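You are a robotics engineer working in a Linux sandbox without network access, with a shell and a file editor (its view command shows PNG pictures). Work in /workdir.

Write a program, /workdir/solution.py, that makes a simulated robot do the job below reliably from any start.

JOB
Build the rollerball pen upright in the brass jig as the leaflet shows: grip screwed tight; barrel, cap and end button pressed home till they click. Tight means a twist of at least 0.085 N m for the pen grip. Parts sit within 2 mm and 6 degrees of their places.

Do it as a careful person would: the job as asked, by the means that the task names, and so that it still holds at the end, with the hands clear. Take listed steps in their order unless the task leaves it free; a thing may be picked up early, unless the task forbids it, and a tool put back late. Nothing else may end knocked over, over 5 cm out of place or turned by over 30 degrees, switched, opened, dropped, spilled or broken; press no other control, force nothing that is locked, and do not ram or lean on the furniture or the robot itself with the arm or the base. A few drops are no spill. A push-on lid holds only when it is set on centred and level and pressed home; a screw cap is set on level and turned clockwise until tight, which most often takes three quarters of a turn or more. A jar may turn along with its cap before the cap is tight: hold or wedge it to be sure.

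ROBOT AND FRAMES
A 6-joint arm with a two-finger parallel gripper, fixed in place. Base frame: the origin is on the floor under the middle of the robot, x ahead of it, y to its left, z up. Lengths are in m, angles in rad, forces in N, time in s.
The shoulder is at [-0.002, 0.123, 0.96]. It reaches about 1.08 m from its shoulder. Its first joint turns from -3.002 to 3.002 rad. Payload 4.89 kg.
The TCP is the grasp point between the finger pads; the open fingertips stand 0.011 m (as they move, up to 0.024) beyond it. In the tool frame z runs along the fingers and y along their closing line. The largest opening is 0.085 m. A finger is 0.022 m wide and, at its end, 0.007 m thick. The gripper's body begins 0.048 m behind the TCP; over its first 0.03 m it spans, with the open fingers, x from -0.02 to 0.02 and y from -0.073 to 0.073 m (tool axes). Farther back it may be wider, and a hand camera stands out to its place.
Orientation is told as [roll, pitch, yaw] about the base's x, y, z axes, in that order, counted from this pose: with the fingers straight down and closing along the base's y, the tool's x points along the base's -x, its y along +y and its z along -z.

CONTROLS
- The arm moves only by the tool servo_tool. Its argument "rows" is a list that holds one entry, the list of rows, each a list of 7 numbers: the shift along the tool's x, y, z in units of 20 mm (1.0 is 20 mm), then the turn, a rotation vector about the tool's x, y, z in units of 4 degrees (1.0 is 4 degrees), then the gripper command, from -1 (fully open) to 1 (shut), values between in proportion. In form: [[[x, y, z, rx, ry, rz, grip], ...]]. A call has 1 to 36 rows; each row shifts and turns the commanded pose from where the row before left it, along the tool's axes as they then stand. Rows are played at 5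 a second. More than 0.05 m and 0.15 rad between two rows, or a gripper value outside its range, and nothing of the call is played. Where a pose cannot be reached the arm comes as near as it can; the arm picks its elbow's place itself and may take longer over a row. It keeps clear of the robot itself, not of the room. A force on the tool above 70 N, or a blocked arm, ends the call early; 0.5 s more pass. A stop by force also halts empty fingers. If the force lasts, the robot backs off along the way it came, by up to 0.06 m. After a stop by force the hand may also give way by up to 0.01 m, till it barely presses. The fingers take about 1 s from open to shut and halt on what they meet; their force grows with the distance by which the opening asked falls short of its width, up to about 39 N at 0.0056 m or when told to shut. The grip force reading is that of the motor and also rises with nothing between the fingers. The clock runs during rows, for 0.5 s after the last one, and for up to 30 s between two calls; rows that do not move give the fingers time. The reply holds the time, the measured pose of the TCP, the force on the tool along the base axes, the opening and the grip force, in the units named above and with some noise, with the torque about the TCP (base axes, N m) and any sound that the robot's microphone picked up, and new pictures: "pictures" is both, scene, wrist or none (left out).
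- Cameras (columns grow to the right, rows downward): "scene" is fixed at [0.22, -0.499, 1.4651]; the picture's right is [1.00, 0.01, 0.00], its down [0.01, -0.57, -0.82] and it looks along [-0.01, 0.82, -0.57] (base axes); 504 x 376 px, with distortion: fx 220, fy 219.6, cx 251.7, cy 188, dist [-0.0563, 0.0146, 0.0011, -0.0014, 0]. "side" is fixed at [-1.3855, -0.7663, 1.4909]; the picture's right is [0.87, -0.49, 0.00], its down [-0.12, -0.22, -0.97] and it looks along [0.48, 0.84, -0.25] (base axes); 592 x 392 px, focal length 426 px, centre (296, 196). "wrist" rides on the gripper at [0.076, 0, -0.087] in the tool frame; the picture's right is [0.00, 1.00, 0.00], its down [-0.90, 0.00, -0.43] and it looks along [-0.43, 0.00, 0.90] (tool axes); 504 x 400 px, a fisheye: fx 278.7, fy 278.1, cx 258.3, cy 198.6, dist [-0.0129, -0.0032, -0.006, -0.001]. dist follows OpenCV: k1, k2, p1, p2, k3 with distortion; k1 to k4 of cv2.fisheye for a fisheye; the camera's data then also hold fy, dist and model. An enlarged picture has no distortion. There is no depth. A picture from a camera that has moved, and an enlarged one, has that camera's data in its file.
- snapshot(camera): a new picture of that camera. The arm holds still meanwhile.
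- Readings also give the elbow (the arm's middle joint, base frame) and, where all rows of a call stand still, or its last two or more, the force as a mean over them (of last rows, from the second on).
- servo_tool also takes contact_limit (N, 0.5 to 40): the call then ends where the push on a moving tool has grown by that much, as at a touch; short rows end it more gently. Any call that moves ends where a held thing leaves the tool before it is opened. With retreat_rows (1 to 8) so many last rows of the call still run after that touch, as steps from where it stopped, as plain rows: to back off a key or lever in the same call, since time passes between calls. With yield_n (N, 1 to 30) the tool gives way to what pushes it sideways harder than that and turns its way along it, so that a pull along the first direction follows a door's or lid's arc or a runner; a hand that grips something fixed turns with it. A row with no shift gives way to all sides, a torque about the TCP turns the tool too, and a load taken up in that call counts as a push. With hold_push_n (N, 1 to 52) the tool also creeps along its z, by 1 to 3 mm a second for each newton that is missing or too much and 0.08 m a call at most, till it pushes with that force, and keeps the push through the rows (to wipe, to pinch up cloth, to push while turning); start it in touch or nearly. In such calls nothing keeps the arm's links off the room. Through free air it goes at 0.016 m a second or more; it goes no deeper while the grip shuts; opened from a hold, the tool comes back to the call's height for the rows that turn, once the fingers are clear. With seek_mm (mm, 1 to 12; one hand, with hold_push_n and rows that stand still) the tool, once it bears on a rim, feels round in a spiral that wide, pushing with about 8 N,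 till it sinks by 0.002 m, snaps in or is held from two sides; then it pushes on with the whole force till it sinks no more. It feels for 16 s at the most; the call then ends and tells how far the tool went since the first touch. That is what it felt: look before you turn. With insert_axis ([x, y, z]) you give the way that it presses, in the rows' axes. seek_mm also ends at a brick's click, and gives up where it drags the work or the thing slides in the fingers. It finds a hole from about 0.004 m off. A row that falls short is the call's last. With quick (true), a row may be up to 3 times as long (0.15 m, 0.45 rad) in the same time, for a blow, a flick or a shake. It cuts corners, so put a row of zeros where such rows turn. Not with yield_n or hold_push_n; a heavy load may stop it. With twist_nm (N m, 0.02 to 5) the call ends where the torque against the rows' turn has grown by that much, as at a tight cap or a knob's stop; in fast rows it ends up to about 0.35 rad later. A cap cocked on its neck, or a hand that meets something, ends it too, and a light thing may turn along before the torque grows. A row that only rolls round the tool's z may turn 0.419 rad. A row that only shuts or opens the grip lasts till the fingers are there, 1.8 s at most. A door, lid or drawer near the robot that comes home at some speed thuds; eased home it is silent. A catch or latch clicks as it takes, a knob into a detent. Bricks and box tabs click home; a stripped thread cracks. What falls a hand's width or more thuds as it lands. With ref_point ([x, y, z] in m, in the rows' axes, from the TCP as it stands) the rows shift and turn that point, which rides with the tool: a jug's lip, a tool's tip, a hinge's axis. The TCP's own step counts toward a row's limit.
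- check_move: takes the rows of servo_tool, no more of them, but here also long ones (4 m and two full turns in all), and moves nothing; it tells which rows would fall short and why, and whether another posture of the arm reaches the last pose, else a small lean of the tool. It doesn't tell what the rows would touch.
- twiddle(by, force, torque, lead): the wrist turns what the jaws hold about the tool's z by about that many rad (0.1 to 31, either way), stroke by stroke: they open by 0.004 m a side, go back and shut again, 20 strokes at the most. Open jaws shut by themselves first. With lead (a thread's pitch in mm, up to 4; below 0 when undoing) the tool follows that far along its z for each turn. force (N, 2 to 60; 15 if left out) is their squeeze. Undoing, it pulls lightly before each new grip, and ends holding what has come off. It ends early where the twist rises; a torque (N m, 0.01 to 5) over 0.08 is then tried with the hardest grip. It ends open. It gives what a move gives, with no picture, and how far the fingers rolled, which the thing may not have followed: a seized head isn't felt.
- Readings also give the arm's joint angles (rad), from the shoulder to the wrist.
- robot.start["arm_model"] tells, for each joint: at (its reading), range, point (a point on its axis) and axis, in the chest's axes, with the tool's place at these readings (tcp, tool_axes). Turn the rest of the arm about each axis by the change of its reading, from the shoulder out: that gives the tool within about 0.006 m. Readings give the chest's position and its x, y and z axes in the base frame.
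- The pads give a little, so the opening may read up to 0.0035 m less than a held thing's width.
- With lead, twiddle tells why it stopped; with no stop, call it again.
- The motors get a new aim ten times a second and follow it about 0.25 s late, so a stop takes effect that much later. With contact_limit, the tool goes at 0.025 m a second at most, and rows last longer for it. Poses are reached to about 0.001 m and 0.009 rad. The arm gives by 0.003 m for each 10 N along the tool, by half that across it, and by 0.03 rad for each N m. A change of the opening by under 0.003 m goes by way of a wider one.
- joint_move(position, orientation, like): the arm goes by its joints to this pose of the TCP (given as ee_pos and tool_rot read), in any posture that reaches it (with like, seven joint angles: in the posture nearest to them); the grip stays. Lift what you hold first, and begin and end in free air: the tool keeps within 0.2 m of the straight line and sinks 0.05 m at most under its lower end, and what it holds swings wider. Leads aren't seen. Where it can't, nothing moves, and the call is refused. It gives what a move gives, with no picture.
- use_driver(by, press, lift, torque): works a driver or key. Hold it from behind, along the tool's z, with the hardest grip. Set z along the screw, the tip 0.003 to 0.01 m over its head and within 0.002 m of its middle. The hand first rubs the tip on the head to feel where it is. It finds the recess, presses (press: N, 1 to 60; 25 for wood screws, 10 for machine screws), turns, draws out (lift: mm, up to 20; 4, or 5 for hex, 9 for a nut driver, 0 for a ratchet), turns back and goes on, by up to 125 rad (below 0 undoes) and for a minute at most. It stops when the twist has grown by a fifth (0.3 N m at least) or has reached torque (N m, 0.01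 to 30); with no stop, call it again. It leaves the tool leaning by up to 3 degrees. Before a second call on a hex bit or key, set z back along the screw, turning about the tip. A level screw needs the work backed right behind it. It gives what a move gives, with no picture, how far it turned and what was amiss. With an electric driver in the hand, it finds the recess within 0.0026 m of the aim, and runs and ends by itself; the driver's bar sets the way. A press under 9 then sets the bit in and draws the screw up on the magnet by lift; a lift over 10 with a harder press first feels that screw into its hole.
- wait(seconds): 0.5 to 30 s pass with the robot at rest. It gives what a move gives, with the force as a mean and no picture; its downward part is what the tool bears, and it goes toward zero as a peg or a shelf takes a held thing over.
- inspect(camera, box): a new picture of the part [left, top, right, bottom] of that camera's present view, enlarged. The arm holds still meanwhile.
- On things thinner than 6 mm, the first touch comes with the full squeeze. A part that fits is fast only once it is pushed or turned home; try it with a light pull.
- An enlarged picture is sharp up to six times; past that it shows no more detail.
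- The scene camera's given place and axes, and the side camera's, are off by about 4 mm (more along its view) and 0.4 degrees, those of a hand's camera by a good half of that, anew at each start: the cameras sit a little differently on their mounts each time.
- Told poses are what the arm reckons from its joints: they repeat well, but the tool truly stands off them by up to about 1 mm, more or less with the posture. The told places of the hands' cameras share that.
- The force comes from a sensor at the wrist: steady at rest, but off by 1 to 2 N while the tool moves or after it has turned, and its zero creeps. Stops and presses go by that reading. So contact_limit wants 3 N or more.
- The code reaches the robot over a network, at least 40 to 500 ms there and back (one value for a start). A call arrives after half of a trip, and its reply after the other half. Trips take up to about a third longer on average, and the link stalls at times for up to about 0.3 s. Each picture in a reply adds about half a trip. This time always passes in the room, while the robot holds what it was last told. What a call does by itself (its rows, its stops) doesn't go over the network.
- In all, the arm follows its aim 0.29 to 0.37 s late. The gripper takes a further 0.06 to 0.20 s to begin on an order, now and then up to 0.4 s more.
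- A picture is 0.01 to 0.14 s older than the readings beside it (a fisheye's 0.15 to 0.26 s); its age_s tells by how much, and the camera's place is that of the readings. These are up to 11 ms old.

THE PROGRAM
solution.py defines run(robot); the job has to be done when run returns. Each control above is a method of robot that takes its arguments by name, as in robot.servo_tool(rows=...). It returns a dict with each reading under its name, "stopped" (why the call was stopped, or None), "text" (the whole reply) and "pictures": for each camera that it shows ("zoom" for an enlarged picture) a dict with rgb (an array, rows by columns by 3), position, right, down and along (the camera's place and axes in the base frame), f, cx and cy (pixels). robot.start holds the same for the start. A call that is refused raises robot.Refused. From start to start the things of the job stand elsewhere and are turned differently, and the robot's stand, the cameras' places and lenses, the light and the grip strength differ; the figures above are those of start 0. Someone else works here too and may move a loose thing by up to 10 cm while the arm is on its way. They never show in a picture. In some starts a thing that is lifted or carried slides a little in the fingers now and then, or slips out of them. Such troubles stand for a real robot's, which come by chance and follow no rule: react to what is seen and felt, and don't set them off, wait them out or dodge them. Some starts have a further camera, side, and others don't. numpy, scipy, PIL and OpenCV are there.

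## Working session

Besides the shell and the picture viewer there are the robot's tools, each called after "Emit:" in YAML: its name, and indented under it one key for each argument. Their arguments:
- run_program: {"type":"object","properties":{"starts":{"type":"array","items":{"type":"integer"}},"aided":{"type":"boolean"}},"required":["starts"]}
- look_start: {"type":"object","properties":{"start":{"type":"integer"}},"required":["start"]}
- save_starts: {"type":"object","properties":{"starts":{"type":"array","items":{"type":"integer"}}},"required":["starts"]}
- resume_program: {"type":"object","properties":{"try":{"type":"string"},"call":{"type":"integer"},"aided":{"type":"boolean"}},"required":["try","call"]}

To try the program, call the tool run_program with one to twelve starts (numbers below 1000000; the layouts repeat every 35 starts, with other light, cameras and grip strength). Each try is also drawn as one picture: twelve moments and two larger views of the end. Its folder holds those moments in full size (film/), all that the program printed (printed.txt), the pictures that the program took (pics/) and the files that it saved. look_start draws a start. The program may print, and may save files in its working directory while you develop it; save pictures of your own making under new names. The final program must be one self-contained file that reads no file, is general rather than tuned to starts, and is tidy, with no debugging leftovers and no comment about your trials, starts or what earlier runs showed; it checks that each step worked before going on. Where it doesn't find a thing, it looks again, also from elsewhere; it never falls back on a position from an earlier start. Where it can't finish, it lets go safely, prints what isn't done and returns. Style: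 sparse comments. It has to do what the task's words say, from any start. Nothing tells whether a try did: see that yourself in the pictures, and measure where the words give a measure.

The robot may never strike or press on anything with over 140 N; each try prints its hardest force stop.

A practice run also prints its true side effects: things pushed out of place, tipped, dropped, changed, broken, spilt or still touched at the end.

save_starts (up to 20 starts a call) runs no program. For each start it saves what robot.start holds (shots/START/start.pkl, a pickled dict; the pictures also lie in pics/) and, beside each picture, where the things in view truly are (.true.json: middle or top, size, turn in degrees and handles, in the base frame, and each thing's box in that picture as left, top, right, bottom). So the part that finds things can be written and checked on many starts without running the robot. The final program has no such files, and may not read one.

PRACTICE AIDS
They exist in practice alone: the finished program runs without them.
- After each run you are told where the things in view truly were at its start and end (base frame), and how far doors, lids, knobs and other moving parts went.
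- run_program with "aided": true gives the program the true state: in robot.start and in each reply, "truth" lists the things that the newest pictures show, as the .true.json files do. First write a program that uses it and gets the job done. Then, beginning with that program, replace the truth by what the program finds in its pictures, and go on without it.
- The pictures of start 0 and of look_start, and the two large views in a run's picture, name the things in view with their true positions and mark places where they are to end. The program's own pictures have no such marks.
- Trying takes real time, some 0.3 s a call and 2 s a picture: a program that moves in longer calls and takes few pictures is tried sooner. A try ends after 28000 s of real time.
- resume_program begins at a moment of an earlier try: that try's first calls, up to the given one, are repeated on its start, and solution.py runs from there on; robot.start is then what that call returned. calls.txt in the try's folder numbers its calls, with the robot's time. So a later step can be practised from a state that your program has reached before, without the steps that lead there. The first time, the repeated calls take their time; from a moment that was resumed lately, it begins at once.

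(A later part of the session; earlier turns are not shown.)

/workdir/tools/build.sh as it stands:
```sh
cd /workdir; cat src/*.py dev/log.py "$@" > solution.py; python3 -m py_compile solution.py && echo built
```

```bash
cd /workdir; cat src/f_arm.py src/g_bench.py
```

```text
# ---------------------------------------------------------------- the arm

SHOULDER = np.array([0.06, 0.0, 0.96])
UPPER_ARM, FOREARM, WRIST_OFFSET, WRIST_LINK, TOOL_LENGTH = 0.425, 0.392, 0.134, 0.1, 0.242
LINK_RADIUS = 0.06
FULLY_OPEN = 0.085
GIVE = 0.3 * MM    # of the arm, for each newton


class Trouble(Exception):
    """A step did not work."""


def dot(a, b):
    return np.sum(a * b, -1, keepdims=True)


def posture(p, R):
    """For arrays of hand poses: which ones are in easy reach, the first and last joint, and points in the links."""
    wrist = p - TOOL_LENGTH * R[..., 2] - SHOULDER
    radius = np.hypot(wrist[..., :1], wrist[..., 1:2]).clip(min=WRIST_OFFSET)
    base = np.arctan2(wrist[..., 1:2], wrist[..., :1]) - np.arcsin(WRIST_OFFSET / radius)
    out = np.cos(base) * X + np.sin(base) * Y
    left = np.cross(UP, out)
    link = unit(np.cross(R[..., 2], left))
    end = wrist - WRIST_LINK * link - WRIST_OFFSET * left
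    span = np.linalg.norm(end, axis=-1, keepdims=True)
    bend = np.arccos(((span ** 2 + UPPER_ARM ** 2 - FOREARM ** 2) / (2 * span * UPPER_ARM)).clip(-1, 1))
    pitch = np.arctan2(dot(end, out), end[..., 2:]) - bend
    elbow = UPPER_ARM * (np.sin(pitch) * out + np.cos(pitch) * UP)
    roll = np.arctan2(-dot(R[..., 0], np.cross(R[..., 2], link)), -dot(R[..., 0], link))
    easy = (span < 0.805) & (radius > 0.22) & (pitch > -0.3) & (np.abs(roll) < 2.9)
    easy &= np.abs(dot(R[..., 2], left)) < 0.9
    links = [wrist, wrist - WRIST_LINK * link, end + 0.06 * left, end - 0.01 * left]
    links += [end + share * (elbow - end) for share in (0.15, 0.3, 0.5)]
    return easy[..., 0], base[..., 0], roll[..., 0], np.stack(links, -2) + SHOULDER


def chart(pose):
    """Place, lean and heading as numbers that interpolate without winding the wrist through its stop."""
    lean = swing(-UP, pose.axis)
    heading = bearing(-(turn(-lean) @ pose.R)[:, 0])
    _, base, roll, _ = posture(pose.p, pose.R)
    return np.r_[pose.p, lean, base - roll + wrap(heading - base + roll)]


def line(start, goal, step, turn_step):
    """Poses from the start (left out) to the goal."""
    a, b = chart(start), chart(goal)
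    count = max(np.linalg.norm((b - a)[:3]) / step, np.linalg.norm((b - a)[3:]) / turn_step, 1)
    charts = np.linspace(a, b, int(np.ceil(count - 1e-6)) + 1)[1:]
    return [Pose(c[:3], turn(c[3:6]) @ hand_turn(c[6])) for c in charts]


def stack(poses):
    return np.array([pose.p for pose in poses]), np.array([pose.R for pose in poses])


class Arm:
    """Keeps track of the commanded pose (aim) and the measured one."""

    def __init__(self, robot):
        self.robot, self.asked, self.clicked = robot, FULLY_OPEN, False
        self.note(robot.start)
        self.aim = self.pose

    def note(self, reply):
        self.pose = Pose(reply["ee_pos"], Rotation.from_euler("xyz", reply["tool_rot"]).as_matrix() @ DOWNWARD)
        self.opening = reply["grip_width"]
        self.clicked |= any(sound in reply["text"].partition("heard:")[2] for sound in ("snap", "click"))
        return reply["stopped"] if "stopped" in reply else None

    def play(self, poses, **options):
        """Leads the aim through the poses; tells why the arm stopped early, if it did."""
        for first in range(0, len(poses), 36):
            rows = []
            for pose in poses[first:first + 36]:
                step, self.aim = self.aim.inverse() @ pose, pose
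                rows.append([*step.p / 0.02, *turn_vector(step.R) / np.radians(4), 1 - 2 * self.asked / FULLY_OPEN])
            stopped = self.note(self.robot.servo_tool(rows=[np.array(rows).tolist()], **options))
            if stopped:
                self.aim = self.pose
                return stopped
        return None

    def move(self, *goals, step=0.035, turn_step=0.12):
        poses = []
        for start, goal in zip((self.aim, *goals), goals):
            poses += line(start, goal, step, turn_step)
        stopped = self.play(poses + poses[-1:])
        miss = self.aim.inverse() @ self.pose
        if np.linalg.norm(miss.p) > 1.5 * MM or np.linalg.norm(turn_vector(miss.R)) > 0.008:
            self.aim = self.pose
        if stopped or np.linalg.norm(miss.p) > 8 * MM:
            raise Trouble(f"a move ended early ({stopped or 'out of reach'})")

    def rise(self, by, step=8 * MM):
        self.move(self.aim.shifted(UP * by), step=step)

    def descend(self, by, force, gently=8 * MM, step=0.7 * MM):
        """Goes straight down, the last stretch gently; tells whether it met something."""
        start, slower, end = self.aim, self.aim.shifted(-UP * max(0.0, by - gently)), self.aim.shifted(-UP * by)
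        if by > 0 and self.play(line(start, slower, 3.5 * MM, 1) + line(slower, end, step, 1), contact_limit=force):
            self.aim = Pose([*start.p[:2], self.pose.p[2]], start.R)
            return True
        return False

    def centre(self, held_point, place, tolerance=0.25 * MM):
        """Brings a point of the tool frame over a place. The servo swallows small steps, so it hops."""
        for _ in range(4):
            miss = (place - self.pose(held_point)) * [1, 1, 0]
            if np.linalg.norm(miss) < tolerance:
                break
            goal = self.aim.shifted(miss)
            self.move(goal.shifted(2 * MM * UP + 1.5 * MM * unit(miss)), goal)

    def grip(self, opening):
        self.asked = min(opening, FULLY_OPEN)
        self.play([self.aim] * 2)


# ---------------------------------------------------------------- keeping clear

def box_points(x, y, z, pitch):
    """Points on the faces of a box with these ranges (mm)."""
    axes = [np.linspace(*span, int(np.ceil((span[1] - span[0]) / pitch)) + 1) for span in (x, y, z)]
    points = np.array(list(itertools.product(*axes)))
    return points[np.any((points == points.min(0)) | (points == points.max(0)), 1)] * MM


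@functools.cache
def hand_points(opening_mm):
    """Points on the fingers, and points on the rest of the hand."""
    pad, back, knuckle = finger_boxes(opening_mm * MM)
    y = opening_mm / 2
    finger = np.concatenate([box_points((-x, x), (y0, y1), (z0, z1), 4) for x, y0, y1, z0, z1 in (pad, back)])
    links = np.r_[box_points((-knuckle[0], knuckle[0]), knuckle[1:3], knuckle[3:], 6),
                  box_points((-20, 20), (y + 2, y + 34), (-48, -27), 7)]
    side = np.r_[finger, links]
    body = [box_points((-20, 20), (-y - 2, y + 2), (-46, -33), 5), box_points((-20, 20), (-56 - 0.4 * y, 56 + 0.4 * y), (-82, -46), 10),
            box_points((60, 98), (-15, 15), (-112, -60), 10), box_points((-56, -30), (-15, 15), (-105, -60), 10)]
    body += [(ring_of(20) * 42 - UP * z) * MM for z in range(82, 240, 14)]
    return np.r_[side, side * [1, -1, 1]], np.concatenate(body)


class Room:
    """Things as heights over the table; whatever is clear of them is also clear on its way straight up."""

    def __init__(self, things, floor, middle):
        self.things, self.floor, self.middle, self.reliefs = things, floor, middle, {}

    def heights(self, points, margin):
        if margin not in self.reliefs:
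            grid = Grid(self.middle, 0.55 + 6 * margin, max(1 * MM, margin / 6))
            self.reliefs[margin] = grid, grid.relief(self.things, self.floor, margin)
        grid, relief = self.reliefs[margin]
        return grid.read(relief, points)

    def sunk(self, points, p, R, margin):
        """For each pose: how far the deepest of its points lies under the heights."""
        placed = points @ R.transpose(0, 2, 1) + p[:, None]
        return (self.heights(placed, margin) - placed[..., 2]).max(1)

    def lack(self, p, R, opening, margin):
        """For each hand pose: how far it must rise to come clear; below 0 if it is clear."""
        fingers, body = hand_points(round(opening / MM))
        links = posture(p, R)[3]
        arm = (self.heights(links, LINK_RADIUS + 0.01) - links[..., 2]).max(1) + LINK_RADIUS
        return np.max([self.sunk(fingers, p, R, margin), self.sunk(body, p, R, margin + 4 * MM) + 3 * MM, arm], 0)


# ---------------------------------------------------------------- surveying the bench

TALLEST, SURE = 0.14, 0.2
HEADINGS = np.radians(np.arange(0, 360, 15))
VIEWING_TURNS = np.array([hand_turn(heading, lean) for heading in HEADINGS
                          for lean in (-0.55, -0.25, 0, 0.25, 0.5, 0.75)])
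ZONES = [(-0.24, 0.02), (-0.12, 0.15), (0, 0), (0.12, 0.15), (0.24, 0.02)]
OUTER_ZONES = [(0.42, 0.0), (0.32, 0.2), (0, 0.26), (-0.32, 0.2), (-0.38, -0.08)]


class Bench:
    """The robot and what it knows of the things before it."""

    def __init__(self, robot):
        self.robot, self.arm = robot, Arm(robot)
        picture = robot.start["pictures"].get("wrist") or robot.snapshot(camera="wrist")["pictures"]["wrist"]
        self.eye = Eye(picture, self.arm.pose)
        self.fixtures, self.loose, self.built = {}, {}, {}
        self.jig = self.held = self.grasp = None

    def things(self, *without):
        parts = {**self.loose, **self.built}
        return [*self.fixtures.items(), *((part.shape, pose) for part, pose in parts.items() if part not in without)]

    def room(self, *without):
        return Room(self.things(*without), self.jig.p[2], self.jig.p)

    def airspace(self):
        """While a part is not accounted for, it may stand anywhere."""
        known = {*self.loose, *self.built, self.held}.issuperset(PARTS)
        return Room(self.things(), self.jig.p[2] + (0 if known else TALLEST), self.jig.p)

    def travel(self, goal):
        """Goes over all things to the goal, or to the lowest roomy pose above it."""
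        arm, room = self.arm, self.airspace()
        p, R = stack([arm.aim, *line(arm.aim, goal, 8 * MM, 0.035)])
        lack = room.lack(p, R, max(arm.opening, arm.asked), 14 * MM)
        if self.held:
            lack = np.maximum(lack, room.sunk(self.grasp(self.held.rough.skin[:, :3]), p, R, 14 * MM))
        if lack.max() > 0.4:
            raise Trouble("the way is blocked")
        least = p[:, 2] + lack + 12 * MM
        first, last = least[0], max(least[-1], goal.p[2])
        low = np.maximum(p[:, 2], ndimage.maximum_filter1d(least, 5))
        p[:, 2] = np.minimum(np.maximum.accumulate(low), np.maximum.accumulate(low[::-1])[::-1])
        if first > arm.aim.p[2] + 4 * MM:
            arm.rise(p[0, 2] - arm.aim.p[2])
        stops = [*range(0, len(p) - 1, 3), len(p) - 1]
        arm.move(*(Pose(p[i], R[i]) for i in stops), step=0.025 if self.held else 0.035)
        if last < p[-1, 2] - 4 * MM:
            arm.rise(last - p[-1, 2], 0.015)

    def zoom(self, box):
        picture = self.robot.inspect(camera="wrist", box=[float(edge) for edge in box])["pictures"]["zoom"]
        return View(picture, self.arm.pose, self.arm.opening, self.eye)

    def look(self, point, radius):
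        return self.zoom(self.eye.box(self.arm.pose, point, radius))

    def look_anew(self, point, radius, distance, seen, target=None, tilt=0.45, gaze=0.2):
        """A view of the point from a direction not yet seen, best at this tilt and this angle to the fingers."""
        R = np.tile(VIEWING_TURNS, (2, 1, 1))
        farther = np.repeat([1, 1.35], len(VIEWING_TURNS))
        sights = R @ [-np.sin(gaze), 0, np.cos(gaze)]
        p = point - distance * farther[:, None] * sights - R @ self.eye.mount.p
        easy, _, roll, _ = posture(p, R)
        easy &= self.airspace().lack(p, R, self.arm.opening, 30 * MM) < -15 * MM
        rays = point - sights[:, None] * np.arange(0.012, 0.15, 0.004)[:, None]
        hidden = np.any(self.room(target).heights(rays, 4 * MM) > rays[..., 2], 1)
        apart = [np.arccos((sights @ unit(point - view.camera.p)).clip(-1, 1)) for view in seen]
        winding = np.abs(roll - posture(self.arm.pose.p, self.arm.pose.R)[2])
        cost = (1.2 * np.abs(np.arccos(-sights[:, 2].clip(-1, 1)) - tilt) - np.min([0.85 + 0 * roll, *apart], 0)
                + farther + 0.5 * hidden + 0.05 * winding + 0.03 * np.abs(roll))
        for best in np.flatnonzero(easy)[cost[easy].argsort()][:3]:
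            with contextlib.suppress(Trouble):
                self.travel(Pose(p[best], R[best]))
                return [self.look(point, radius)]
        return []

    def look_twice(self, point, radius, distance, target=None, tilt=0.45):
        views = self.look_anew(point, radius, distance, [], target, tilt)
        return views + self.look_anew(point, radius, distance, views, target, tilt)

    def perch(self, azimuth, towards=None):
        """Takes the camera to a place high over the table's near end."""
        place = SHOULDER + 0.34 * level(azimuth) + 0.545 * UP
        R = hand_turn(azimuth if towards is None else bearing(towards - place), 0.35)
        self.arm.move(Pose(place - R @ self.eye.mount.p, R))

    def confirm_jig(self, azimuth, wide, ray):
        """Looks at a likely spot from two places; tells whether the jig and its leaflet are there."""
        spot = wide[0].camera.p + 0.75 * ray
        self.perch(azimuth, spot)
        views = [self.look(spot, 0.11)]
        self.eye.balance(views[0])
        for view in (*wide, *views):
            view.classify()
        jig, quality = fit_jig(views, guess_jig(views[0], ray))
        if quality < 0.08:
            return False
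        self.perch(azimuth + np.copysign(0.45, wrap(bearing(jig.p - SHOULDER) - azimuth)), jig.p)
        views.append(self.look(jig.p, 0.11))
        jig, quality = fit_jig(views, jig)
        leaflet, leaflet_quality = fit_leaflet([*wide, *views, self.look(jig.p, 0.33)], jig)
        self.place_fixtures(jig, leaflet)
        return quality > 0.16 and leaflet_quality > 0.25

    def find_jig(self):
        """Looks down from high up, first straight ahead and then to the sides; gives the wide pictures."""
        arm, (u, _), side = self.arm, self.eye.centre, 0.46 * self.eye.size[0]
        arm.rise(max(0.0, SHOULDER[2] + 0.37 - arm.pose.p[2]), 0.035)
        for azimuth in bearing(arm.pose.p - SHOULDER) + np.array([0, -0.5, 0.5, -1.1, 1.1]):
            self.perch(azimuth)
            wide = [self.zoom([left, 0, left + side, side]) for left in (u - side + 8, u - 8)]
            for _, ray in sorted(jig_hints(wide[0]) + jig_hints(wide[1]), key=lambda hint: -hint[0])[:4]:
                with contextlib.suppress(Trouble):
                    if self.confirm_jig(azimuth, wide, ray):
                        return wide
        raise Trouble("the jig was not found")

    def place_fixtures(self, jig, leaflet):
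        """The jig's x is taken to the right of someone who reads the leaflet."""
        self.jig = upright(jig.p, leaflet.yaw + wrap(jig.yaw - leaflet.yaw, np.pi))
        leaflet = upright([*leaflet.p[:2], jig.p[2]], leaflet.yaw)
        self.fixtures.update({JIG: self.jig, LEAFLET: leaflet, WALL: leaflet})

    def calibrate(self):
        """Measures the jig, and with it the error of the camera's mount, from several sides."""
        views = self.look_twice(self.jig.p + 0.03 * UP, 0.08, 0.32)
        jig, _ = refine(JIG, self.jig, views, [0.03] * 3 + [0, 0, 0.1], reach=0.012)
        for distance, tilt, gaze in ((0.28, 0.0, 0.55), (0.33, 0.9, 0.15), (0.33, 0.55, 0.55), (0.33, 0.9, 0.4)):
            views += self.look_anew(jig.p + 0.025 * UP, 0.065, distance, views, tilt=tilt, gaze=gaze)
        for reach in (4 * MM, 1.5 * MM):
            jig, support = refine(JIG, jig, views, [0.03] * 3 + [0, 0, 0.1], reach=reach, calibrate=True)
        if support < 0.35:
            raise Trouble("the jig could not be measured")
        self.place_fixtures(jig, self.fixtures[LEAFLET])
        return views

    def scan(self, zones):
        return [view for x, y in zones for view in self.look_twice(self.jig([x, -y, 0.02]), 0.16, 0.45)]

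    def floors(self, spot):
        """The heights of the table and of the slabs that lie at the spot or close by."""
        slabs = [(self.fixtures[shape], shape.slab.corners.max(0)) for shape in SLABS]
        past = [(np.max(np.abs(pose.local(spot))[:2] - size[:2]), size[2]) for pose, size in slabs]
        heights = [top for by, top in past if by < 15 * MM] + [0.0] * int(min(past)[0] > -15 * MM)
        return self.jig.p[2] + np.array(heights)

    def hints(self, part, views, maps, middle, half):
        """Where in a square about the middle the part may be: strength, spot and whether that is a slot."""
        grid = Grid(middle, half, 1.5 * MM)
        ground = grid.relief([(shape.slab, self.fixtures[shape]) for shape in SLABS], self.jig.p[2])
        slots = [slot for slot in self.fixtures[BLOCK](part.slots) if np.abs(slot - middle)[:2].max() < half]
        return [(1.0, slot, True) for slot in slots] + [
            (strength / (1 + (np.linalg.norm(spot - self.jig.p) / 0.36) ** 6), spot, False)
            for strength, spot in part_hints(part, views, maps, grid, ground)]

    def identify(self, part, views, middle, half=0.03):
        """The best fit of the part in a square about the middle, and its quality."""
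        others = self.things(part)
        maps = [view.unexplained(others) for view in views]
        fits = [(None, 0.0)]
        for _, spot, slotted in self.hints(part, views, maps, middle, half)[:3]:
            floors, rests = (spot[2:], part.rests[:1]) if slotted else (self.floors(spot), part.rests)
            fits.append(fit_part(part, views, maps, others, spot, floors, rests))
            if fits[-1][1] > 1.5 * SURE:
                break
        return max(fits, key=lambda fit: fit[1])

    def missing(self):
        return [part for part in PARTS if part not in {*self.loose, *self.built, self.held}]

    def examine(self, part, spot, slotted=False):
        """Looks closely at a spot and notes the missing parts there that could be taken for this one."""
        middle, radius = spot + (part.middle if slotted else 0.008 * UP), max(0.04, 0.7 * part.length)
        views = self.look_twice(middle, radius, 0.26, tilt=0.6)
        alike = [other for other in self.missing() if {*other.colours} & {*part.colours} or len(other.slots) > 1]
        while alike and views:
            fits = {other: self.identify(other, views, spot) for other in alike}
            alike = sorted((other for other in alike if fits[other][1] > SURE), key=lambda other: fits[other][1])
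            if alike:
                best = alike.pop()
                self.loose[best] = fits[best][0]

    def follow_hints(self, views, middle, half):
        """Examines the likeliest spots in the views till no part is missing."""
        tried = []
        for _ in range(3 + 2 * len(self.missing())):
            maps = [view.unexplained(self.things()) for view in views] if self.missing() else []
            hints = [(strength, part, spot, slotted) for part in self.missing()
                     for strength, spot, slotted in self.hints(part, views, maps, middle, half)
                     if all(np.linalg.norm((spot - old)[:2]) > 12 * MM for old in tried)]
            if not hints:
                break
            _, part, spot, slotted = max(hints, key=lambda hint: hint[0])
            tried.append(spot)
            self.examine(part, spot, slotted)

    def search_everywhere(self):
        for zones in (ZONES, OUTER_ZONES, np.add(ZONES + OUTER_ZONES, (0.06, -0.04))):
            if self.missing():
                self.follow_hints(self.scan(zones), self.jig.p, 0.55)
        if self.missing():
            raise Trouble("not found: " + ", ".join(part.name for part in self.missing()))

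    def find_again(self, part, near):
        """Looks for a part that may have moved: where it was, round about, and then everywhere."""
        self.loose.pop(part, None)
        self.built.pop(part, None)
        slotted = any(np.linalg.norm(slot - near) < 6 * MM for slot in self.fixtures[BLOCK](part.slots))
        self.examine(part, near, slotted)
        if self.missing():
            self.follow_hints(self.look_twice(near, 0.15, 0.4), near, 0.16)
        self.search_everywhere()

    def fingers_down(self, point, opening, headings=HEADINGS):
        """The roomiest upright hand pose with the fingertips at the point."""
        R = np.array([hand_turn(heading) for heading in headings])
        p = np.tile(point + tip_length(opening) * UP, (len(R), 1))
        easy, _, roll, _ = posture(p, R)
        room = self.room(*self.built)
        cost = sum(room.lack(p, R, opening, margin).clip(min=-4 * MM) for margin in (3 * MM, 12 * MM))
        best = np.argmin(cost / MM + np.abs(roll) + 1000 * ~easy)
        return Pose(p[best], R[best])

    def press_on(self, point, force):
        """Presses on a point with shut fingertips; gives the height at which they came to rest."""
        arm, hand = self.arm, self.fingers_down(point, 0.0)
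        self.travel(hand)
        arm.grip(0.0)
        arm.centre(np.zeros(3), hand.p)
        beyond = 5 * MM + force * GIVE
        if not arm.descend(arm.pose.p[2] - hand.p[2] + beyond, force, beyond + 4 * MM, (0.4 + 0.02 * force) * MM):
            raise Trouble("the fingertips met nothing")
        return arm.pose.p[2] - tip_length(0.0)

    def calibrate_closely(self, views):
        """Feels the jig's true height and measures the camera's mount again at working distance."""
        top = self.jig.p + BARREL.mouth * UP
        rise = self.press_on(top, 3) - top[2]
        if abs(rise) > 6 * MM:
            raise Trouble("the jig's top is not where it was seen")
        self.arm.rise(0.02)
        self.arm.grip(0.03)
        close = []
        for _ in range(3):
            close += self.look_anew(top, 0.03, 0.165, close, tilt=0.42, gaze=0.42)
        jig = self.jig.shifted(rise * UP)
        for reach in (3 * MM, 1 * MM):
            jig, _ = refine(JIG, jig, views + 2 * close, [0.01, 0.01, 0, 0, 0, 0.05], self.things()[1:], reach, calibrate=True)
        for poses in (self.fixtures, self.loose):
            poses.update({thing: pose.shifted(jig.p - self.jig.p) for thing, pose in poses.items()})
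        self.place_fixtures(jig, self.fixtures[LEAFLET])

    def survey(self):
        self.find_jig()
        jig_views = self.calibrate()
        views = self.scan(ZONES)
        self.place_fixtures(self.jig, refine(LEAFLET, self.fixtures[LEAFLET], views, [0.03, 0.03, 0, 0, 0, 0.1], reach=0.015)[0])
        for shape, stock in ((BOARD, ()), (BLOCK, (BARREL, RING))):
            self.fixtures[shape], _ = fit_slab(shape, views, self.jig, self.things(), stock)
        self.follow_hints(views, self.jig.p, 0.42)
        self.search_everywhere()
        self.calibrate_closely(jig_views)
```

```bash
cd /workdir; cat src/h_grasps.py dev/log.py tools/rep.py tmp/w1.py dev/off.py dev/offv.py
```

```text
# ---------------------------------------------------------------- choosing a grasp

LEANS = np.radians(np.arange(-54, 55, 9))
PAD_RIM = np.array([(x, 0, 0) for x in range(-10, 11, 2)] + list(itertools.product((-11, 11), [0], range(-24, 1, 2)))) * MM
STEEPEST = np.radians(62)

Clearance = collections.namedtuple("Clearance", "margin gap play cost")
Plan = collections.namedtuple("Plan", "score hand opening solid goal direct")
CLEARANCES = [Clearance(9 * MM, 3 * MM, 8 * MM, 0.0), Clearance(9 * MM, 1.3 * MM, 8 * MM, 0.1),
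              Clearance(4 * MM, 1.3 * MM, 7 * MM, 0.25), Clearance(1.5 * MM, 0.6 * MM, 4.5 * MM, 0.5)]


class Grasps:
    """All ways to close the fingers across a part, or on the two faces of its disc, as arrays."""

    def __init__(self, part, pose, on_faces=False):
        low, high = part.zone
        touch = np.arange(low + 0.5 * MM, high, MM)[:, None] * UP
        heights = np.linspace(low - 4 * MM, high + 2 * MM, 14)
        self.solid, headings, offsets, along = part.shape.corners, HEADINGS, np.arange(-7, 8, 3.5) * MM, pose.axis
        if on_faces:
            self.solid, touch = self.solid[self.solid[:, 0] < 9 * MM], part.middle + 4 * MM * ring_of(8)
            headings = bearing(pose.axis) + np.array([-0.5, 0.5]) * np.pi
            heights, offsets, along = np.arange(-8, 0) * MM, np.arange(-8, 9) * MM, UP
        elif abs(pose.axis[2]) < 0.99:
            headings, offsets = bearing(pose.axis) + np.array([0, np.pi]), np.arange(-9, 9, 0.75) * MM
        elif part.period:
            headings = pose.yaw + np.pi / 2 + np.arange(0, 6.2, part.period)
        turns = np.array([hand_turn(heading, lean) for heading in headings for lean in LEANS])
        t, h, o = np.indices((len(turns), len(heights), len(offsets))).reshape(3, -1)
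        in_tool, axes = turns.transpose(0, 2, 1) @ pose.R, unit(along @ turns * [1, 0, 1])[t]
        across = in_tool[:, 1] @ self.solid.T
        self.width, self.R, self.lean = np.ptp(across, axis=1)[t], turns[t], LEANS[t % len(LEANS)]
        # The part's foot, seen from the point between the fingertips.
        foot = offsets[o, None] * np.cross(axes, Y) - heights[h, None] * axes
        x, _, z = np.moveaxis(foot[:, None] + (touch @ in_tool.transpose(0, 2, 1))[t], -1, 0)
        touching = (np.min([11 * MM - np.abs(x), -z, z + 26 * MM], 0) / (3 * MM)).clip(0, 1)
        hold = (touching.sum(1) / min(len(touch), 12)).clip(max=1)
        rim = PAD_RIM - foot[:, None]
        aside = np.abs(dot(rim, np.cross(axes, Y)[:, None]))
        self.lowest = (dot(rim, axes[:, None]) + 2 * (aside - 4 * MM).clip(min=0)).min((1, 2))
        self.seat_lean = np.arctan2(-axes[:, 0], -axes[:, 2])
        foot += tip_length(self.width.min()) * UP - (across.min(1) + across.max(1))[t, None] / 2 * Y
        self.p = pose.p - np.einsum("nij,nj->ni", self.R, foot)
        easy, _, roll, _ = posture(self.p, self.R)
        self.usable = easy & posture(self.p + 0.06 * UP, self.R)[0] & (hold > 0.3)
        off_middle = np.sum(touching * np.abs(x), 1) / (touching.sum(1) + 1e-9)
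        self.score = hold - 12 * off_middle - 0.12 * np.abs(self.lean) - 0.03 * np.abs(roll)


class Planner:
    """Finds a grasp that can take a part to its seat, or else to a roomier place."""

    def __init__(self, bench, part):
        self.part, self.jig, self.bench = part, bench.jig, bench
        self.around, self.beside_pen = bench.room(part), bench.room(part, *bench.built)
        self.pen = Room([(other.shape, pose) for other, pose in bench.built.items()], 0.0, self.jig.p)

    def reachable(self, pose, grasps, scores, clearance):
        """The grasps, best first, at which the open hand touches nothing."""
        on_pen = np.linalg.norm((pose.p - self.jig.p)[:2]) < 6 * MM
        room, itself = self.beside_pen if on_pen else self.around, Room([(self.part.shape, pose)], 0.0, pose.p)
        order = np.flatnonzero(grasps.usable & np.isfinite(scores))
        points = np.concatenate(hand_points(round((grasps.width.min() + clearance.play) / MM)))
        for few in (points[points[:, 2] == points[:, 2].max()], points[::29]):
            order = order[room.sunk(few, grasps.p[order], grasps.R[order], clearance.margin) < -clearance.gap]
        order = order[np.argsort(-scores[order])]
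        while len(order):
            batch, order = order[:150], order[150:]
            p, R, opening = grasps.p[batch], grasps.R[batch], grasps.width[batch].max() + clearance.play
            clear = room.lack(p, R, opening, clearance.margin) < -clearance.gap
            clear &= itself.sunk(np.concatenate(hand_points(round(opening / MM))), p, R, 0.5 * MM) < 0
            for index in batch[clear]:
                if grasps.usable[index]:
                    yield index, Pose(grasps.p[index], grasps.R[index]), opening
            order = order[grasps.usable[order]]

    def seat(self, grasp, opening):
        """The best hand pose that holds the part on its seat, with its cost."""
        yaws = np.arange(0, 6.2, self.part.period if self.part is BARREL else np.pi / 12)
        seats = [self.jig @ upright(self.part.seat * UP, yaw) for yaw in yaws]
        p, R = stack([seat @ grasp.inverse() for seat in seats])
        easy, _, roll, _ = posture(p, R)
        easy &= posture(p + (self.part.mouth - self.part.seat + 0.04) * UP, R)[0]
        easy &= self.beside_pen.lack(p, R, opening, 4 * MM) < -1 * MM
        easy &= self.pen.sunk(hand_points(round(opening / MM))[1], p, R, 4 * MM) < 0
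        crowded = self.beside_pen.lack(p, R, opening, 45 * MM) > 0
        cost = np.where(easy, 0.03 * np.abs(roll) + 0.1 * crowded + 0.1 * (self.part is CLIP) * (yaws != 0), np.inf)
        return cost.min(), Pose(p[cost.argmin()], R[cost.argmin()])

    def direct(self, pose):
        grasps, (worst, best), plans = Grasps(self.part, pose), self.part.clear, []
        scores = (grasps.score - 0.25 * np.abs(grasps.seat_lean) - 0.15 * (grasps.seat_lean > 0.45)
                  - 0.3 * (best - grasps.lowest).clip(min=0) / (best - worst))
        scores[(np.abs(grasps.seat_lean) > STEEPEST) | (grasps.lowest < worst)] = -np.inf
        for clearance in CLEARANCES:
            grasps.usable &= scores - clearance.cost > max([plan.score for plan in plans], default=-np.inf)
            for index, hand, opening in self.reachable(pose, grasps, scores, clearance):
                cost, goal = self.seat(hand.inverse() @ pose, opening)
                if np.isfinite(cost):
                    plans.append(Plan(scores[index] - clearance.cost - cost, hand, opening, grasps.solid, goal, True))
                    break
                grasps.usable &= (np.abs(grasps.seat_lean - grasps.seat_lean[index]) > 0.05) | (
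                    np.abs(grasps.lowest - grasps.lowest[index]) > 3 * MM)
        return max(plans, key=lambda plan: plan.score, default=None)

    def free_spots(self):
        """The roomiest places on the table between the jig, the slabs and the leaflet."""
        grid, fixtures = Grid(self.jig.p, 0.4, 4 * MM), self.bench.fixtures
        feet = np.concatenate([fixtures[shape](shape.slab.corners) for shape in (*SLABS, LEAFLET)])
        inside = cv2.fillConvexPoly(np.zeros((grid.count,) * 2, np.uint8), cv2.convexHull(grid.cells(feet)), 1)
        free = (grid.relief(self.around.things, 0) == 0) & (grid.relief([(LEAFLET, fixtures[LEAFLET])], 0, 0.04) == 0)
        space = np.minimum(ndimage.distance_transform_edt(free), 3 * ndimage.distance_transform_edt(inside))
        return [grid.points(self.jig.p[2])[cell] for cell in peaks(np.float32(space), 11, 4, 3)]

    def set_down(self, grasp, opening, lean):
        """Hand poses that lay the held part on the table."""
        for spot, heading in itertools.product(self.free_spots(), HEADINGS[::2]):
            R = hand_turn(heading, lean)
            corners = grasp(self.part.shape.corners) @ R.T
            p = spot - np.r_[(corners.min(0) + corners.max(0))[:2] / 2, corners[:, 2].min()]
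            lack = self.around.lack(p[None], R[None], opening, 6 * MM)[0] + 0.5 * MM
            if lack < 5 * MM and posture(p, R)[0] and posture(p + 0.06 * UP, R)[0]:
                yield Pose(p + max(0.0, lack) * UP, R)

    def detour(self, pose):
        """A grasp that lays the part down elsewhere, on its side if it stands on its head."""
        headlong, picks = pose.axis[2] < -0.7, []
        for on_faces in (False, True)[:1 + (self.part is CLIP and abs(pose.axis[2]) < 0.3)]:
            grasps = Grasps(self.part, pose, on_faces)
            leans = grasps.lean - headlong * np.copysign(np.pi / 2, grasps.lean)
            scores = np.where(np.abs(leans) < 0.85, grasps.score, -np.inf)
            for clearance in CLEARANCES:
                for index, hand, opening in itertools.islice(self.reachable(pose, grasps, scores, clearance), 1):
                    picks.append((scores[index] - clearance.cost, hand, opening, grasps.solid, leans[index]))
        for score, hand, opening, solid, lean in sorted(picks, key=lambda pick: -pick[0]):
            grasp = hand.inverse() @ pose
            onward = [(self.direct(goal @ grasp), goal) for goal in self.set_down(grasp, opening, lean)]
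            if onward:
                follow, goal = max(onward, key=lambda pair: pair[0].score if pair[0] else -1)
                return Plan(min(score, follow.score if follow else -1) - 0.25, hand, opening, solid, goal, False)
        return None

    def plan(self, pose, choosy):
        plans = [self.direct(pose)]
        if not plans[0] or (choosy and plans[0].score < 0.15):
            plans.append(self.detour(pose))
        if not any(plans):
            raise Trouble(f"the {self.part.name} cannot be reached")
        return max(filter(None, plans), key=lambda plan: plan.score)


# ---- development logging
import pickle, time, sys, traceback
LOG = dict(log=[], truth={}, events=[])
NOW = dict(t=0.0, truth={}, calls=0, depth=0)
TN={'barrel':'pen barrel','refill':'ink refill','trim ring':'trim ring','grip':'pen grip','cap':'pen cap','clip':'pocket clip','end button':'end button'}
def say(*a):
    with np.printoptions(precision=1, suppress=True, linewidth=200): print(f"[{NOW['calls']} {NOW['t']:.0f}s v{len(LOG['log'])}]" + ' ' * NOW['depth'], *a, file=open('say.txt', 'a'))
def note_truth(r):
    for t in r.get('truth') or []:
        LOG['truth'].setdefault(t['name'], t); old = NOW['truth'].get(t['name']); NOW['truth'][t['name']] = t; t['call'] = NOW['calls']
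        h = NOW['job'].held
        if old and np.linalg.norm(np.subtract(old['centre'], t['centre'])) > 0.004 and TN.get(NOW.get('part')) != t['name']:
            say('!! MOVED', t['name'], old['centre'], t['centre'], old.get('tilt'), t.get('tilt'), 'last seen', old['call'])
class Spy:
    def __init__(s, r): s.r = r; s.start = r.start; s.Refused = r.Refused
    def __getattr__(s, n):
        f = getattr(s.r, n)
        def call(**k):
            r = f(**k); NOW['calls'] += 1; NOW['t'] = r.get('t', NOW['t']); note_truth(r)
            heard = r['text'].partition('heard:')[2].split('\n')[0]
            st = r.get('stopped')
            if heard or (st and 'changed by as much as was asked' not in st): say('   *', n, 'heard:' + heard if heard else '', st and st[:130].replace('the force on the tool changed by as much as was asked', 'CONTACT').split('CONTACT')[0], r.get('contact_force'))
            if n == 'twiddle': say('   twiddle', r.get('fingers rolled'), r['ee_pos'], r.get('torque'))
            NOW['last'] = r
            return r
        return call
def state(self):
    return dict(things={n: (p.p, p.R) for n, p in [*((k.name, v) for k, v in {**self.loose, **self.built}.items()), *((n, self.fixtures[s]) for n, s in dict(jig=JIG, leaflet=LEAFLET, board=BOARD, block=BLOCK).items() if s in self.fixtures)]},
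        built=[p.name for p in self.built], held=self.held and (self.held.name, self.grasp.p, self.grasp.R), error=self.eye.error.copy(), gain=self.eye.gain.copy())
def zoom(self, box):
    r = self.robot.inspect(camera="wrist", box=[float(e) for e in box]); pic = r["pictures"]["zoom"]
    f = sys._getframe(1); names = []
    while f and len(names) < 9: names.append(f.f_code.co_name); f = f.f_back
    tag = [n for n in names if n not in ('look', 'look_anew', 'look_twice', '<listcomp>', 'wrapped')][0]
    LOG['log'].append(None)
    with open('views.pkl', 'ab') as out: pickle.dump(dict(cp=self.eye.mount.p, cR=self.eye.mount.R, tag=tag, part=NOW.get('part'), call=NOW['calls'], pic=pic, p=self.arm.pose.p, R=self.arm.pose.R, w=self.arm.opening, truth=r.get('truth'), **state(self)), out)
    LOG.update(cp=self.eye.mount.p, cR=self.eye.mount.R)
    v = View(pic, self.arm.pose, self.arm.opening, self.eye); v.index = len(LOG['log']) - 1
    return v
Bench.zoom = zoom
def terr(part, pose):
    t = NOW['truth'].get(TN[part.name])
    if t is None or pose is None: return ''
    c = pose((part.shape.corners.min(0) + part.shape.corners.max(0)) / 2)
    return f"err {((c - t['centre']) * 1e3).round(1)} tilt {np.degrees(np.arccos(pose.axis[2].clip(-1, 1))):.0f}/{t['tilt']}" + (' stale' if t['call'] < NOW['calls'] - 1 else '')
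def spy(cls, name, after=None, before=None):
    f = getattr(cls, name)
    def wrapped(self, *a, **k):
        ctx = before(self, *a) if before else None
        NOW['depth'] += 1
        try: r = f(self, *a, **k)
        except Exception as e:
            NOW['depth'] -= 1; say(name, 'RAISED', repr(e)); raise
        NOW['depth'] -= 1
        if after: after(self, r, ctx, *a)
        return r
    setattr(cls, name, wrapped)
def lean_of(h): return round(float(np.degrees(np.arccos(-h.axis[2].clip(-1, 1)) * np.sign(h.R[2, 0] * -1))))
def b_mount(s, part): NOW['part'] = part.name; say('==', part.name); LOG['events'].append((part.name, NOW['calls'], state(s)))
spy(Job, 'mount', before=b_mount)
spy(Bench, 'survey', lambda s, r, c: say('survey jig', s.jig.p * 1e3, round(np.degrees(s.jig.yaw), 1), 'cal', s.eye.error * 1e3, *[f"\n      {p.name} {terr(p, q)}" for p, q in s.loose.items()]))
spy(Bench, 'examine', lambda s, r, c, part, spot, *a: say('examine', part.name, spot * 1e3, '->', [p.name for p in s.loose if p not in c]), lambda s, *a: set(s.loose))
spy(Bench, 'find_again', lambda s, r, c, part, near: say('find_again', part.name, terr(part, s.loose.get(part))))
spy(Planner, 'plan', lambda s, r, c, *a: say('plan', 'direct' if r.direct else 'DETOUR', round(r.score, 2), 'lean', lean_of(r.hand), '->', lean_of(r.goal), 'open', round(r.opening * 1e3, 1)))
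spy(Job, 'best_fit', lambda s, r, c, part, starts, *a: say(' fit', sys._getframe(2).f_code.co_name, 'q', round(r[1], 2), 'moved', (r[0](part.middle) - starts[0](part.middle)) * 1e3, 'turn', np.degrees(turn_vector(r[0].R @ starts[0].R.T)), terr(part, r[0])))
spy(Job, 'pick', lambda s, r, c, part, plan: say('picked w', round(s.arm.opening * 1e3, 1), 'miss', (s.arm.pose.p - plan.hand.p) * 1e3))
spy(Job, 'measure_pen', lambda s, r, c, part: say(' pen off', (r - s.jig.p)[:2] * 1e3))
def a_descend(s, r, c, by, force, *a):
    j = NOW['job']
    if j.held: say('  descend', round(by * 1e3, 1), force, 'met' if r else 'free', 'foot', (j.carried().p - j.jig.p) * 1e3, 'F', NOW['last'].get('contact_force'))
    elif r: say('  descend met', force, NOW['last'].get('contact_force'))
spy(Arm, 'descend', a_descend)
spy(Job, 'feel_in', lambda s, r, c, *a: say('feel_in', r))
spy(Job, 'see_on_pen', lambda s, r, c, part: say('on pen', r and round(r * 1e3, 1), 'yaw', part in s.built and round(np.degrees(wrap(s.built[part].yaw - s.jig.yaw)), 1)))
spy(Bench, 'press_on', lambda s, r, c, point, force: say('press_on', force, round((r - point[2]) * 1e3, 1)))
for _n in ('put_down', 'screw', 'turn_clip', 'empty_hand', 'find_jig', 'calibrate', 'search_everywhere'): spy(Job if hasattr(Job, _n) and not hasattr(Bench, _n) else Bench, _n, lambda s, r, c, *a, _n=_n: say(_n))
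def save(): pickle.dump(LOG, open('log.pkl', 'wb'))
_init = Job.__init__
def __init__(self, robot): NOW['job'] = self; _init(self, robot)
Job.__init__ = __init__
_run = run
def run(robot):
    t = time.process_time()
    try: _run(Spy(robot))
    except Exception: say(traceback.format_exc()); print(traceback.format_exc()[-300:])
    finally: say('end cpu', round(time.process_time() - t)); save()
"""short report of runs: python3 tools/rep.py 027"""
import sys,glob,re,os
for d in sorted(glob.glob(f'/workdir/runs/{sys.argv[1]}*'),key=lambda d:(d.split('/')[-1][:3],int(d.split('start')[1]))):
    if not os.path.exists(d+'/say.txt'): continue
    L=open(d+'/say.txt').read().split('\n'); s=int(d.split('start')[1]); out=[]; part='survey'; hops={}; odd=[]
    for l in L:
        t=l.partition('] ')[2].strip(); at=l.partition(']')[0][1:]
        if t.startswith('=='): part=t[3:].split()[-1]
        if re.match(r'descend [\d.]+ 3.5 met',t): hops[part]=hops.get(part,0)+1
        m=re.match(r'fit (\w+) q ([\d.]+) moved \[(.*?)\]',t)
        if m:
            mv=max(abs(float(x)) for x in m[3].split())
            if float(m[2])<0.2 or (mv>2.5 and not (m[1]=='see_on_pen' and part=='grip' and mv<4.5)): odd.append(f'{at} {part}: {t[:150]}')
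        if ('RAISED' in t and t.split()[0] not in ('mount',)) or t.startswith(('!!','feel_in False','press_on 35','put_down')) or (t.startswith('*') and 'snap' not in t and 'torque asked' not in t) or 'Traceback' in l or 'Error' in l:
            odd.append(f'{at} {part}: {t[:170] or l[:170]}')
    end=[l for l in L if 'end cpu' in l]
    pr=open(d+'/printed.txt').read() if os.path.exists(d+'/printed.txt') else ''
    print(f"## {os.path.basename(d)} (L{s%35}) {'FAIL' if 'Not done' in pr or 'Error' in pr else 'ok'} {end[0] if end else ''} blocks {hops} turns {sum('] ' in l and l.endswith(' turn_clip') for l in L)}")
    n=int(sys.argv[2]) if len(sys.argv)>2 else 8
    for o in odd[:n]: print('   ',re.sub(r' +',' ',o))
    if len(odd)>n: print('    ...',len(odd)-n,'more')
import sys
exec(open('/workdir/dev/off.py').read()); exec(open('/workdir/dev/offv.py').read())
run=sys.argv[1]; idx=[int(a)-1 for a in sys.argv[2].split(',')]
V,D=load(run,only=idx); ims=[]
for v in V:
    e=D['log'][v.index]; nxt=D['log'][min(v.index+1,len(D['log'])-1)]
    v.eye.error=e['error']
    im=overlay(v) if len(sys.argv)>3 else v.rgb.clip(0,255).astype(np.uint8).copy()
    cv2.putText(im,f"{v.index+1} {v.tag} {e['part']}",(4,16),cv2.FONT_HERSHEY_SIMPLEX,.55,(0,255,0),2); ims.append(im)
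    print(v.index+1,v.tag,'roll',np.degrees(posture(v.hand.p,v.hand.R)[2]).round())
montage(ims,cols=min(4,len(ims)),size=378 if len(ims)>2 else 504)
# offline helpers
import sys,os,glob,pickle,time; sys.path.insert(0,'/workdir/tools')
for f in sorted(glob.glob('/workdir/src/*.py')): exec(compile(open(f).read(),f,'exec'))
from truth import truth
np.set_printoptions(precision=2,suppress=True,linewidth=160)
def data(run):
    d=f'/workdir/runs/{run}/'
    D=pickle.load(open(d+'log.pkl','rb')) if os.path.exists(d+'log.pkl') else dict(truth={})
    if os.path.exists(d+'views.pkl'):
        D['log']=[]
        with open(d+'views.pkl','rb') as f:
            while f.peek(1): D['log'].append(pickle.load(f))
        D.update(cp=D['log'][0]['cp'],cR=D['log'][0]['cR'])
    return D
STARTS=[35,36,37,39,42,47,55,57,59,61,63,65]
def alltruth(s,D):
    T=truth(s); T.update(D['truth']); return T
def montage(ims,out='/workdir/tmp/m.png',cols=4,size=378):
    M=np.zeros(((len(ims)+cols-1)//cols*size,cols*size,3),np.uint8)
    for k,i in enumerate(ims):
        if i.ndim==2: i=np.dstack([i]*3)
        s=size/max(i.shape[:2]); i=cv2.resize(np.clip(i,0,255).astype(np.uint8),None,fx=s,fy=s,interpolation=cv2.INTER_AREA if s<1 else cv2.INTER_LINEAR)[:size,:size]
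        M[k//cols*size:k//cols*size+i.shape[0],k%cols*size:k%cols*size+i.shape[1]]=i[...,::-1]
    cv2.imwrite(out,M)
def views(run,balance=('side',1),error=None):
    D=data(run); e=D['log'][0]; w=D['wrist']
    eye=Eye(w,Pose()); eye.mount=Pose(D['cp'],D['cR'])
    if error is not None: eye.error=np.array(error)*1e-3
    V=[]
    for e in D['log']:
        if e['pic'].get('model')=='fisheye': continue
        v=View(e['pic'],Pose(e['p'],e['R']),e['w'],eye); v.tag=e['tag']; V.append(v)
    if balance:
        eye.balance([v for v in V if v.tag==balance[0]][balance[1]])
        for v in V: v.classify()
    return V
def draw(v,items,col=(0,255,255),crop=None):
    im=v.rgb.copy(); k=1.0; o=np.zeros(2)
    if crop is not None:
        c=v.project(crop[0]); h=crop[1]*v.scale(crop[0]); k=200/h; o=c-h
        im=cv2.warpAffine(im,np.array([[k,0,-o[0]*k],[0,k,-o[1]*k]]),(400,400))
    for sh,pose in items:
        P=sh.outline(pose.local(v.camera.p))[0]
        for u in (v.project(pose(P))-o)*k:
            if abs(u).max()<2000: cv2.circle(im,(int(u[0]*16),int(u[1]*16)),10,col,-1,cv2.LINE_AA,4)
    return im
SH={p.name:p.shape for p in PARTS}; SH.update(jig=JIG,leaflet=LEAFLET,board=BOARD,block=BLOCK)
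def load(run,tags=None,only=None):
    D=data(run); eye=Eye(D['log'][0]['pic'],Pose()); eye.mount=Pose(D['cp'],D['cR']); eye.error=D['log'][-1]['error']; eye.gain=D['log'][-1]['gain']; V=[]
    for i,e in enumerate(D['log']):
        if tags and e['tag'] not in tags: continue
        if only is not None and i not in only: continue
        v=View(e['pic'],Pose(e['p'],e['R']),e['w'],eye); v.tag=e['tag']; v.index=i; v.part=e.get('part'); v.truth={t['name']:t for t in e['truth'] or []}
        v.things={n:Pose(*p) for n,p in e['things'].items()}
        if e['held']: v.things[e['held'][0]]=v.hand@Pose(*e['held'][1:])
        V.append(v)
    return V,D
def overlay(v,things=None,crop=None): return draw(v,[(SH[n],p) for n,p in (things or v.things).items()],crop=crop)
TN={'barrel':'pen barrel','refill':'ink refill','trim ring':'trim ring','grip':'pen grip','cap':'pen cap','clip':'pocket clip','end button':'end button'}
def bench(V,fix):
    b=Bench.__new__(Bench); b.eye=V[0].eye; b.jig=fix['jig']; b.fixtures={JIG:fix['jig'],LEAFLET:fix['leaflet'],WALL:fix['leaflet']}
    if 'board' in fix: b.fixtures[BOARD]=fix['board']
    if 'block' in fix: b.fixtures[BLOCK]=fix['block']
    b.loose={}; b.built={}; b.held=None; b.surveyed=True
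    return b
def perr(part,pose,t):
    "error of the bounding box middle against truth (mm), tilt found, tilt true"
    if pose is None or t is None: return None
    c=pose((part.shape.corners.min(0)+part.shape.corners.max(0))/2)
    return ((c-t['centre'])*1e3).round(1), round(np.degrees(np.arccos(pose.axis[2].clip(-1,1)))), t['tilt']
from multiprocessing import Pool
cv2.setNumThreads(1)
def fixtures(run): return {n:Pose(*p) for n,p in pickle.load(open('/workdir/tmp/fix2.pkl','rb'))[run].items()}
def runtruth(run,D):
    T=truth(int(run.split('start')[1])); T.update(D['truth']); return T
def runlist(pat): return [os.path.basename(r) for r in sorted(glob.glob('/workdir/runs/'+pat)) if not r.endswith('start72')]

BYNAME={p.name:p for p in PARTS}
class FakeArm: pass
def job_at(v,e):
    "a Job in the state logged with a view"
    j=Job.__new__(Job); j.eye=v.eye; th={n:Pose(*p) for n,p in e['things'].items()}; j.jig=th['jig']
    j.fixtures={JIG:th['jig'],LEAFLET:th['leaflet'],WALL:th['leaflet'],BOARD:th['board'],BLOCK:th['block']}
    j.built={BYNAME[n]:th[n] for n in e['built']}; j.loose={p:th[p.name] for p in PARTS if p.name in th and p not in j.built}
    j.held=BYNAME[e['held'][0]] if e['held'] else None; j.grasp=Pose(*e['held'][1:]) if e['held'] else None
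    j.arm=FakeArm(); j.arm.pose=j.arm.aim=v.hand; j.arm.opening=v.opening; j.detours=collections.Counter()
    return j
def groups(V,D):
    "consecutive views with the same tag"
    out=[]
    for v in V:
        if out and out[-1][-1].tag==v.tag and out[-1][-1].index==v.index-1 and D['log'][v.index]['part']==D['log'][v.index-1]['part']: out[-1].append(v)
        else: out.append([v])
    return out
def done_runs(*pats): return [r for pat in pats for r in runlist(pat) if os.path.exists(f'/workdir/runs/{r}/log.pkl')]
```

```bash
cd /workdir; bash tools/build.sh
```

```text
built
```

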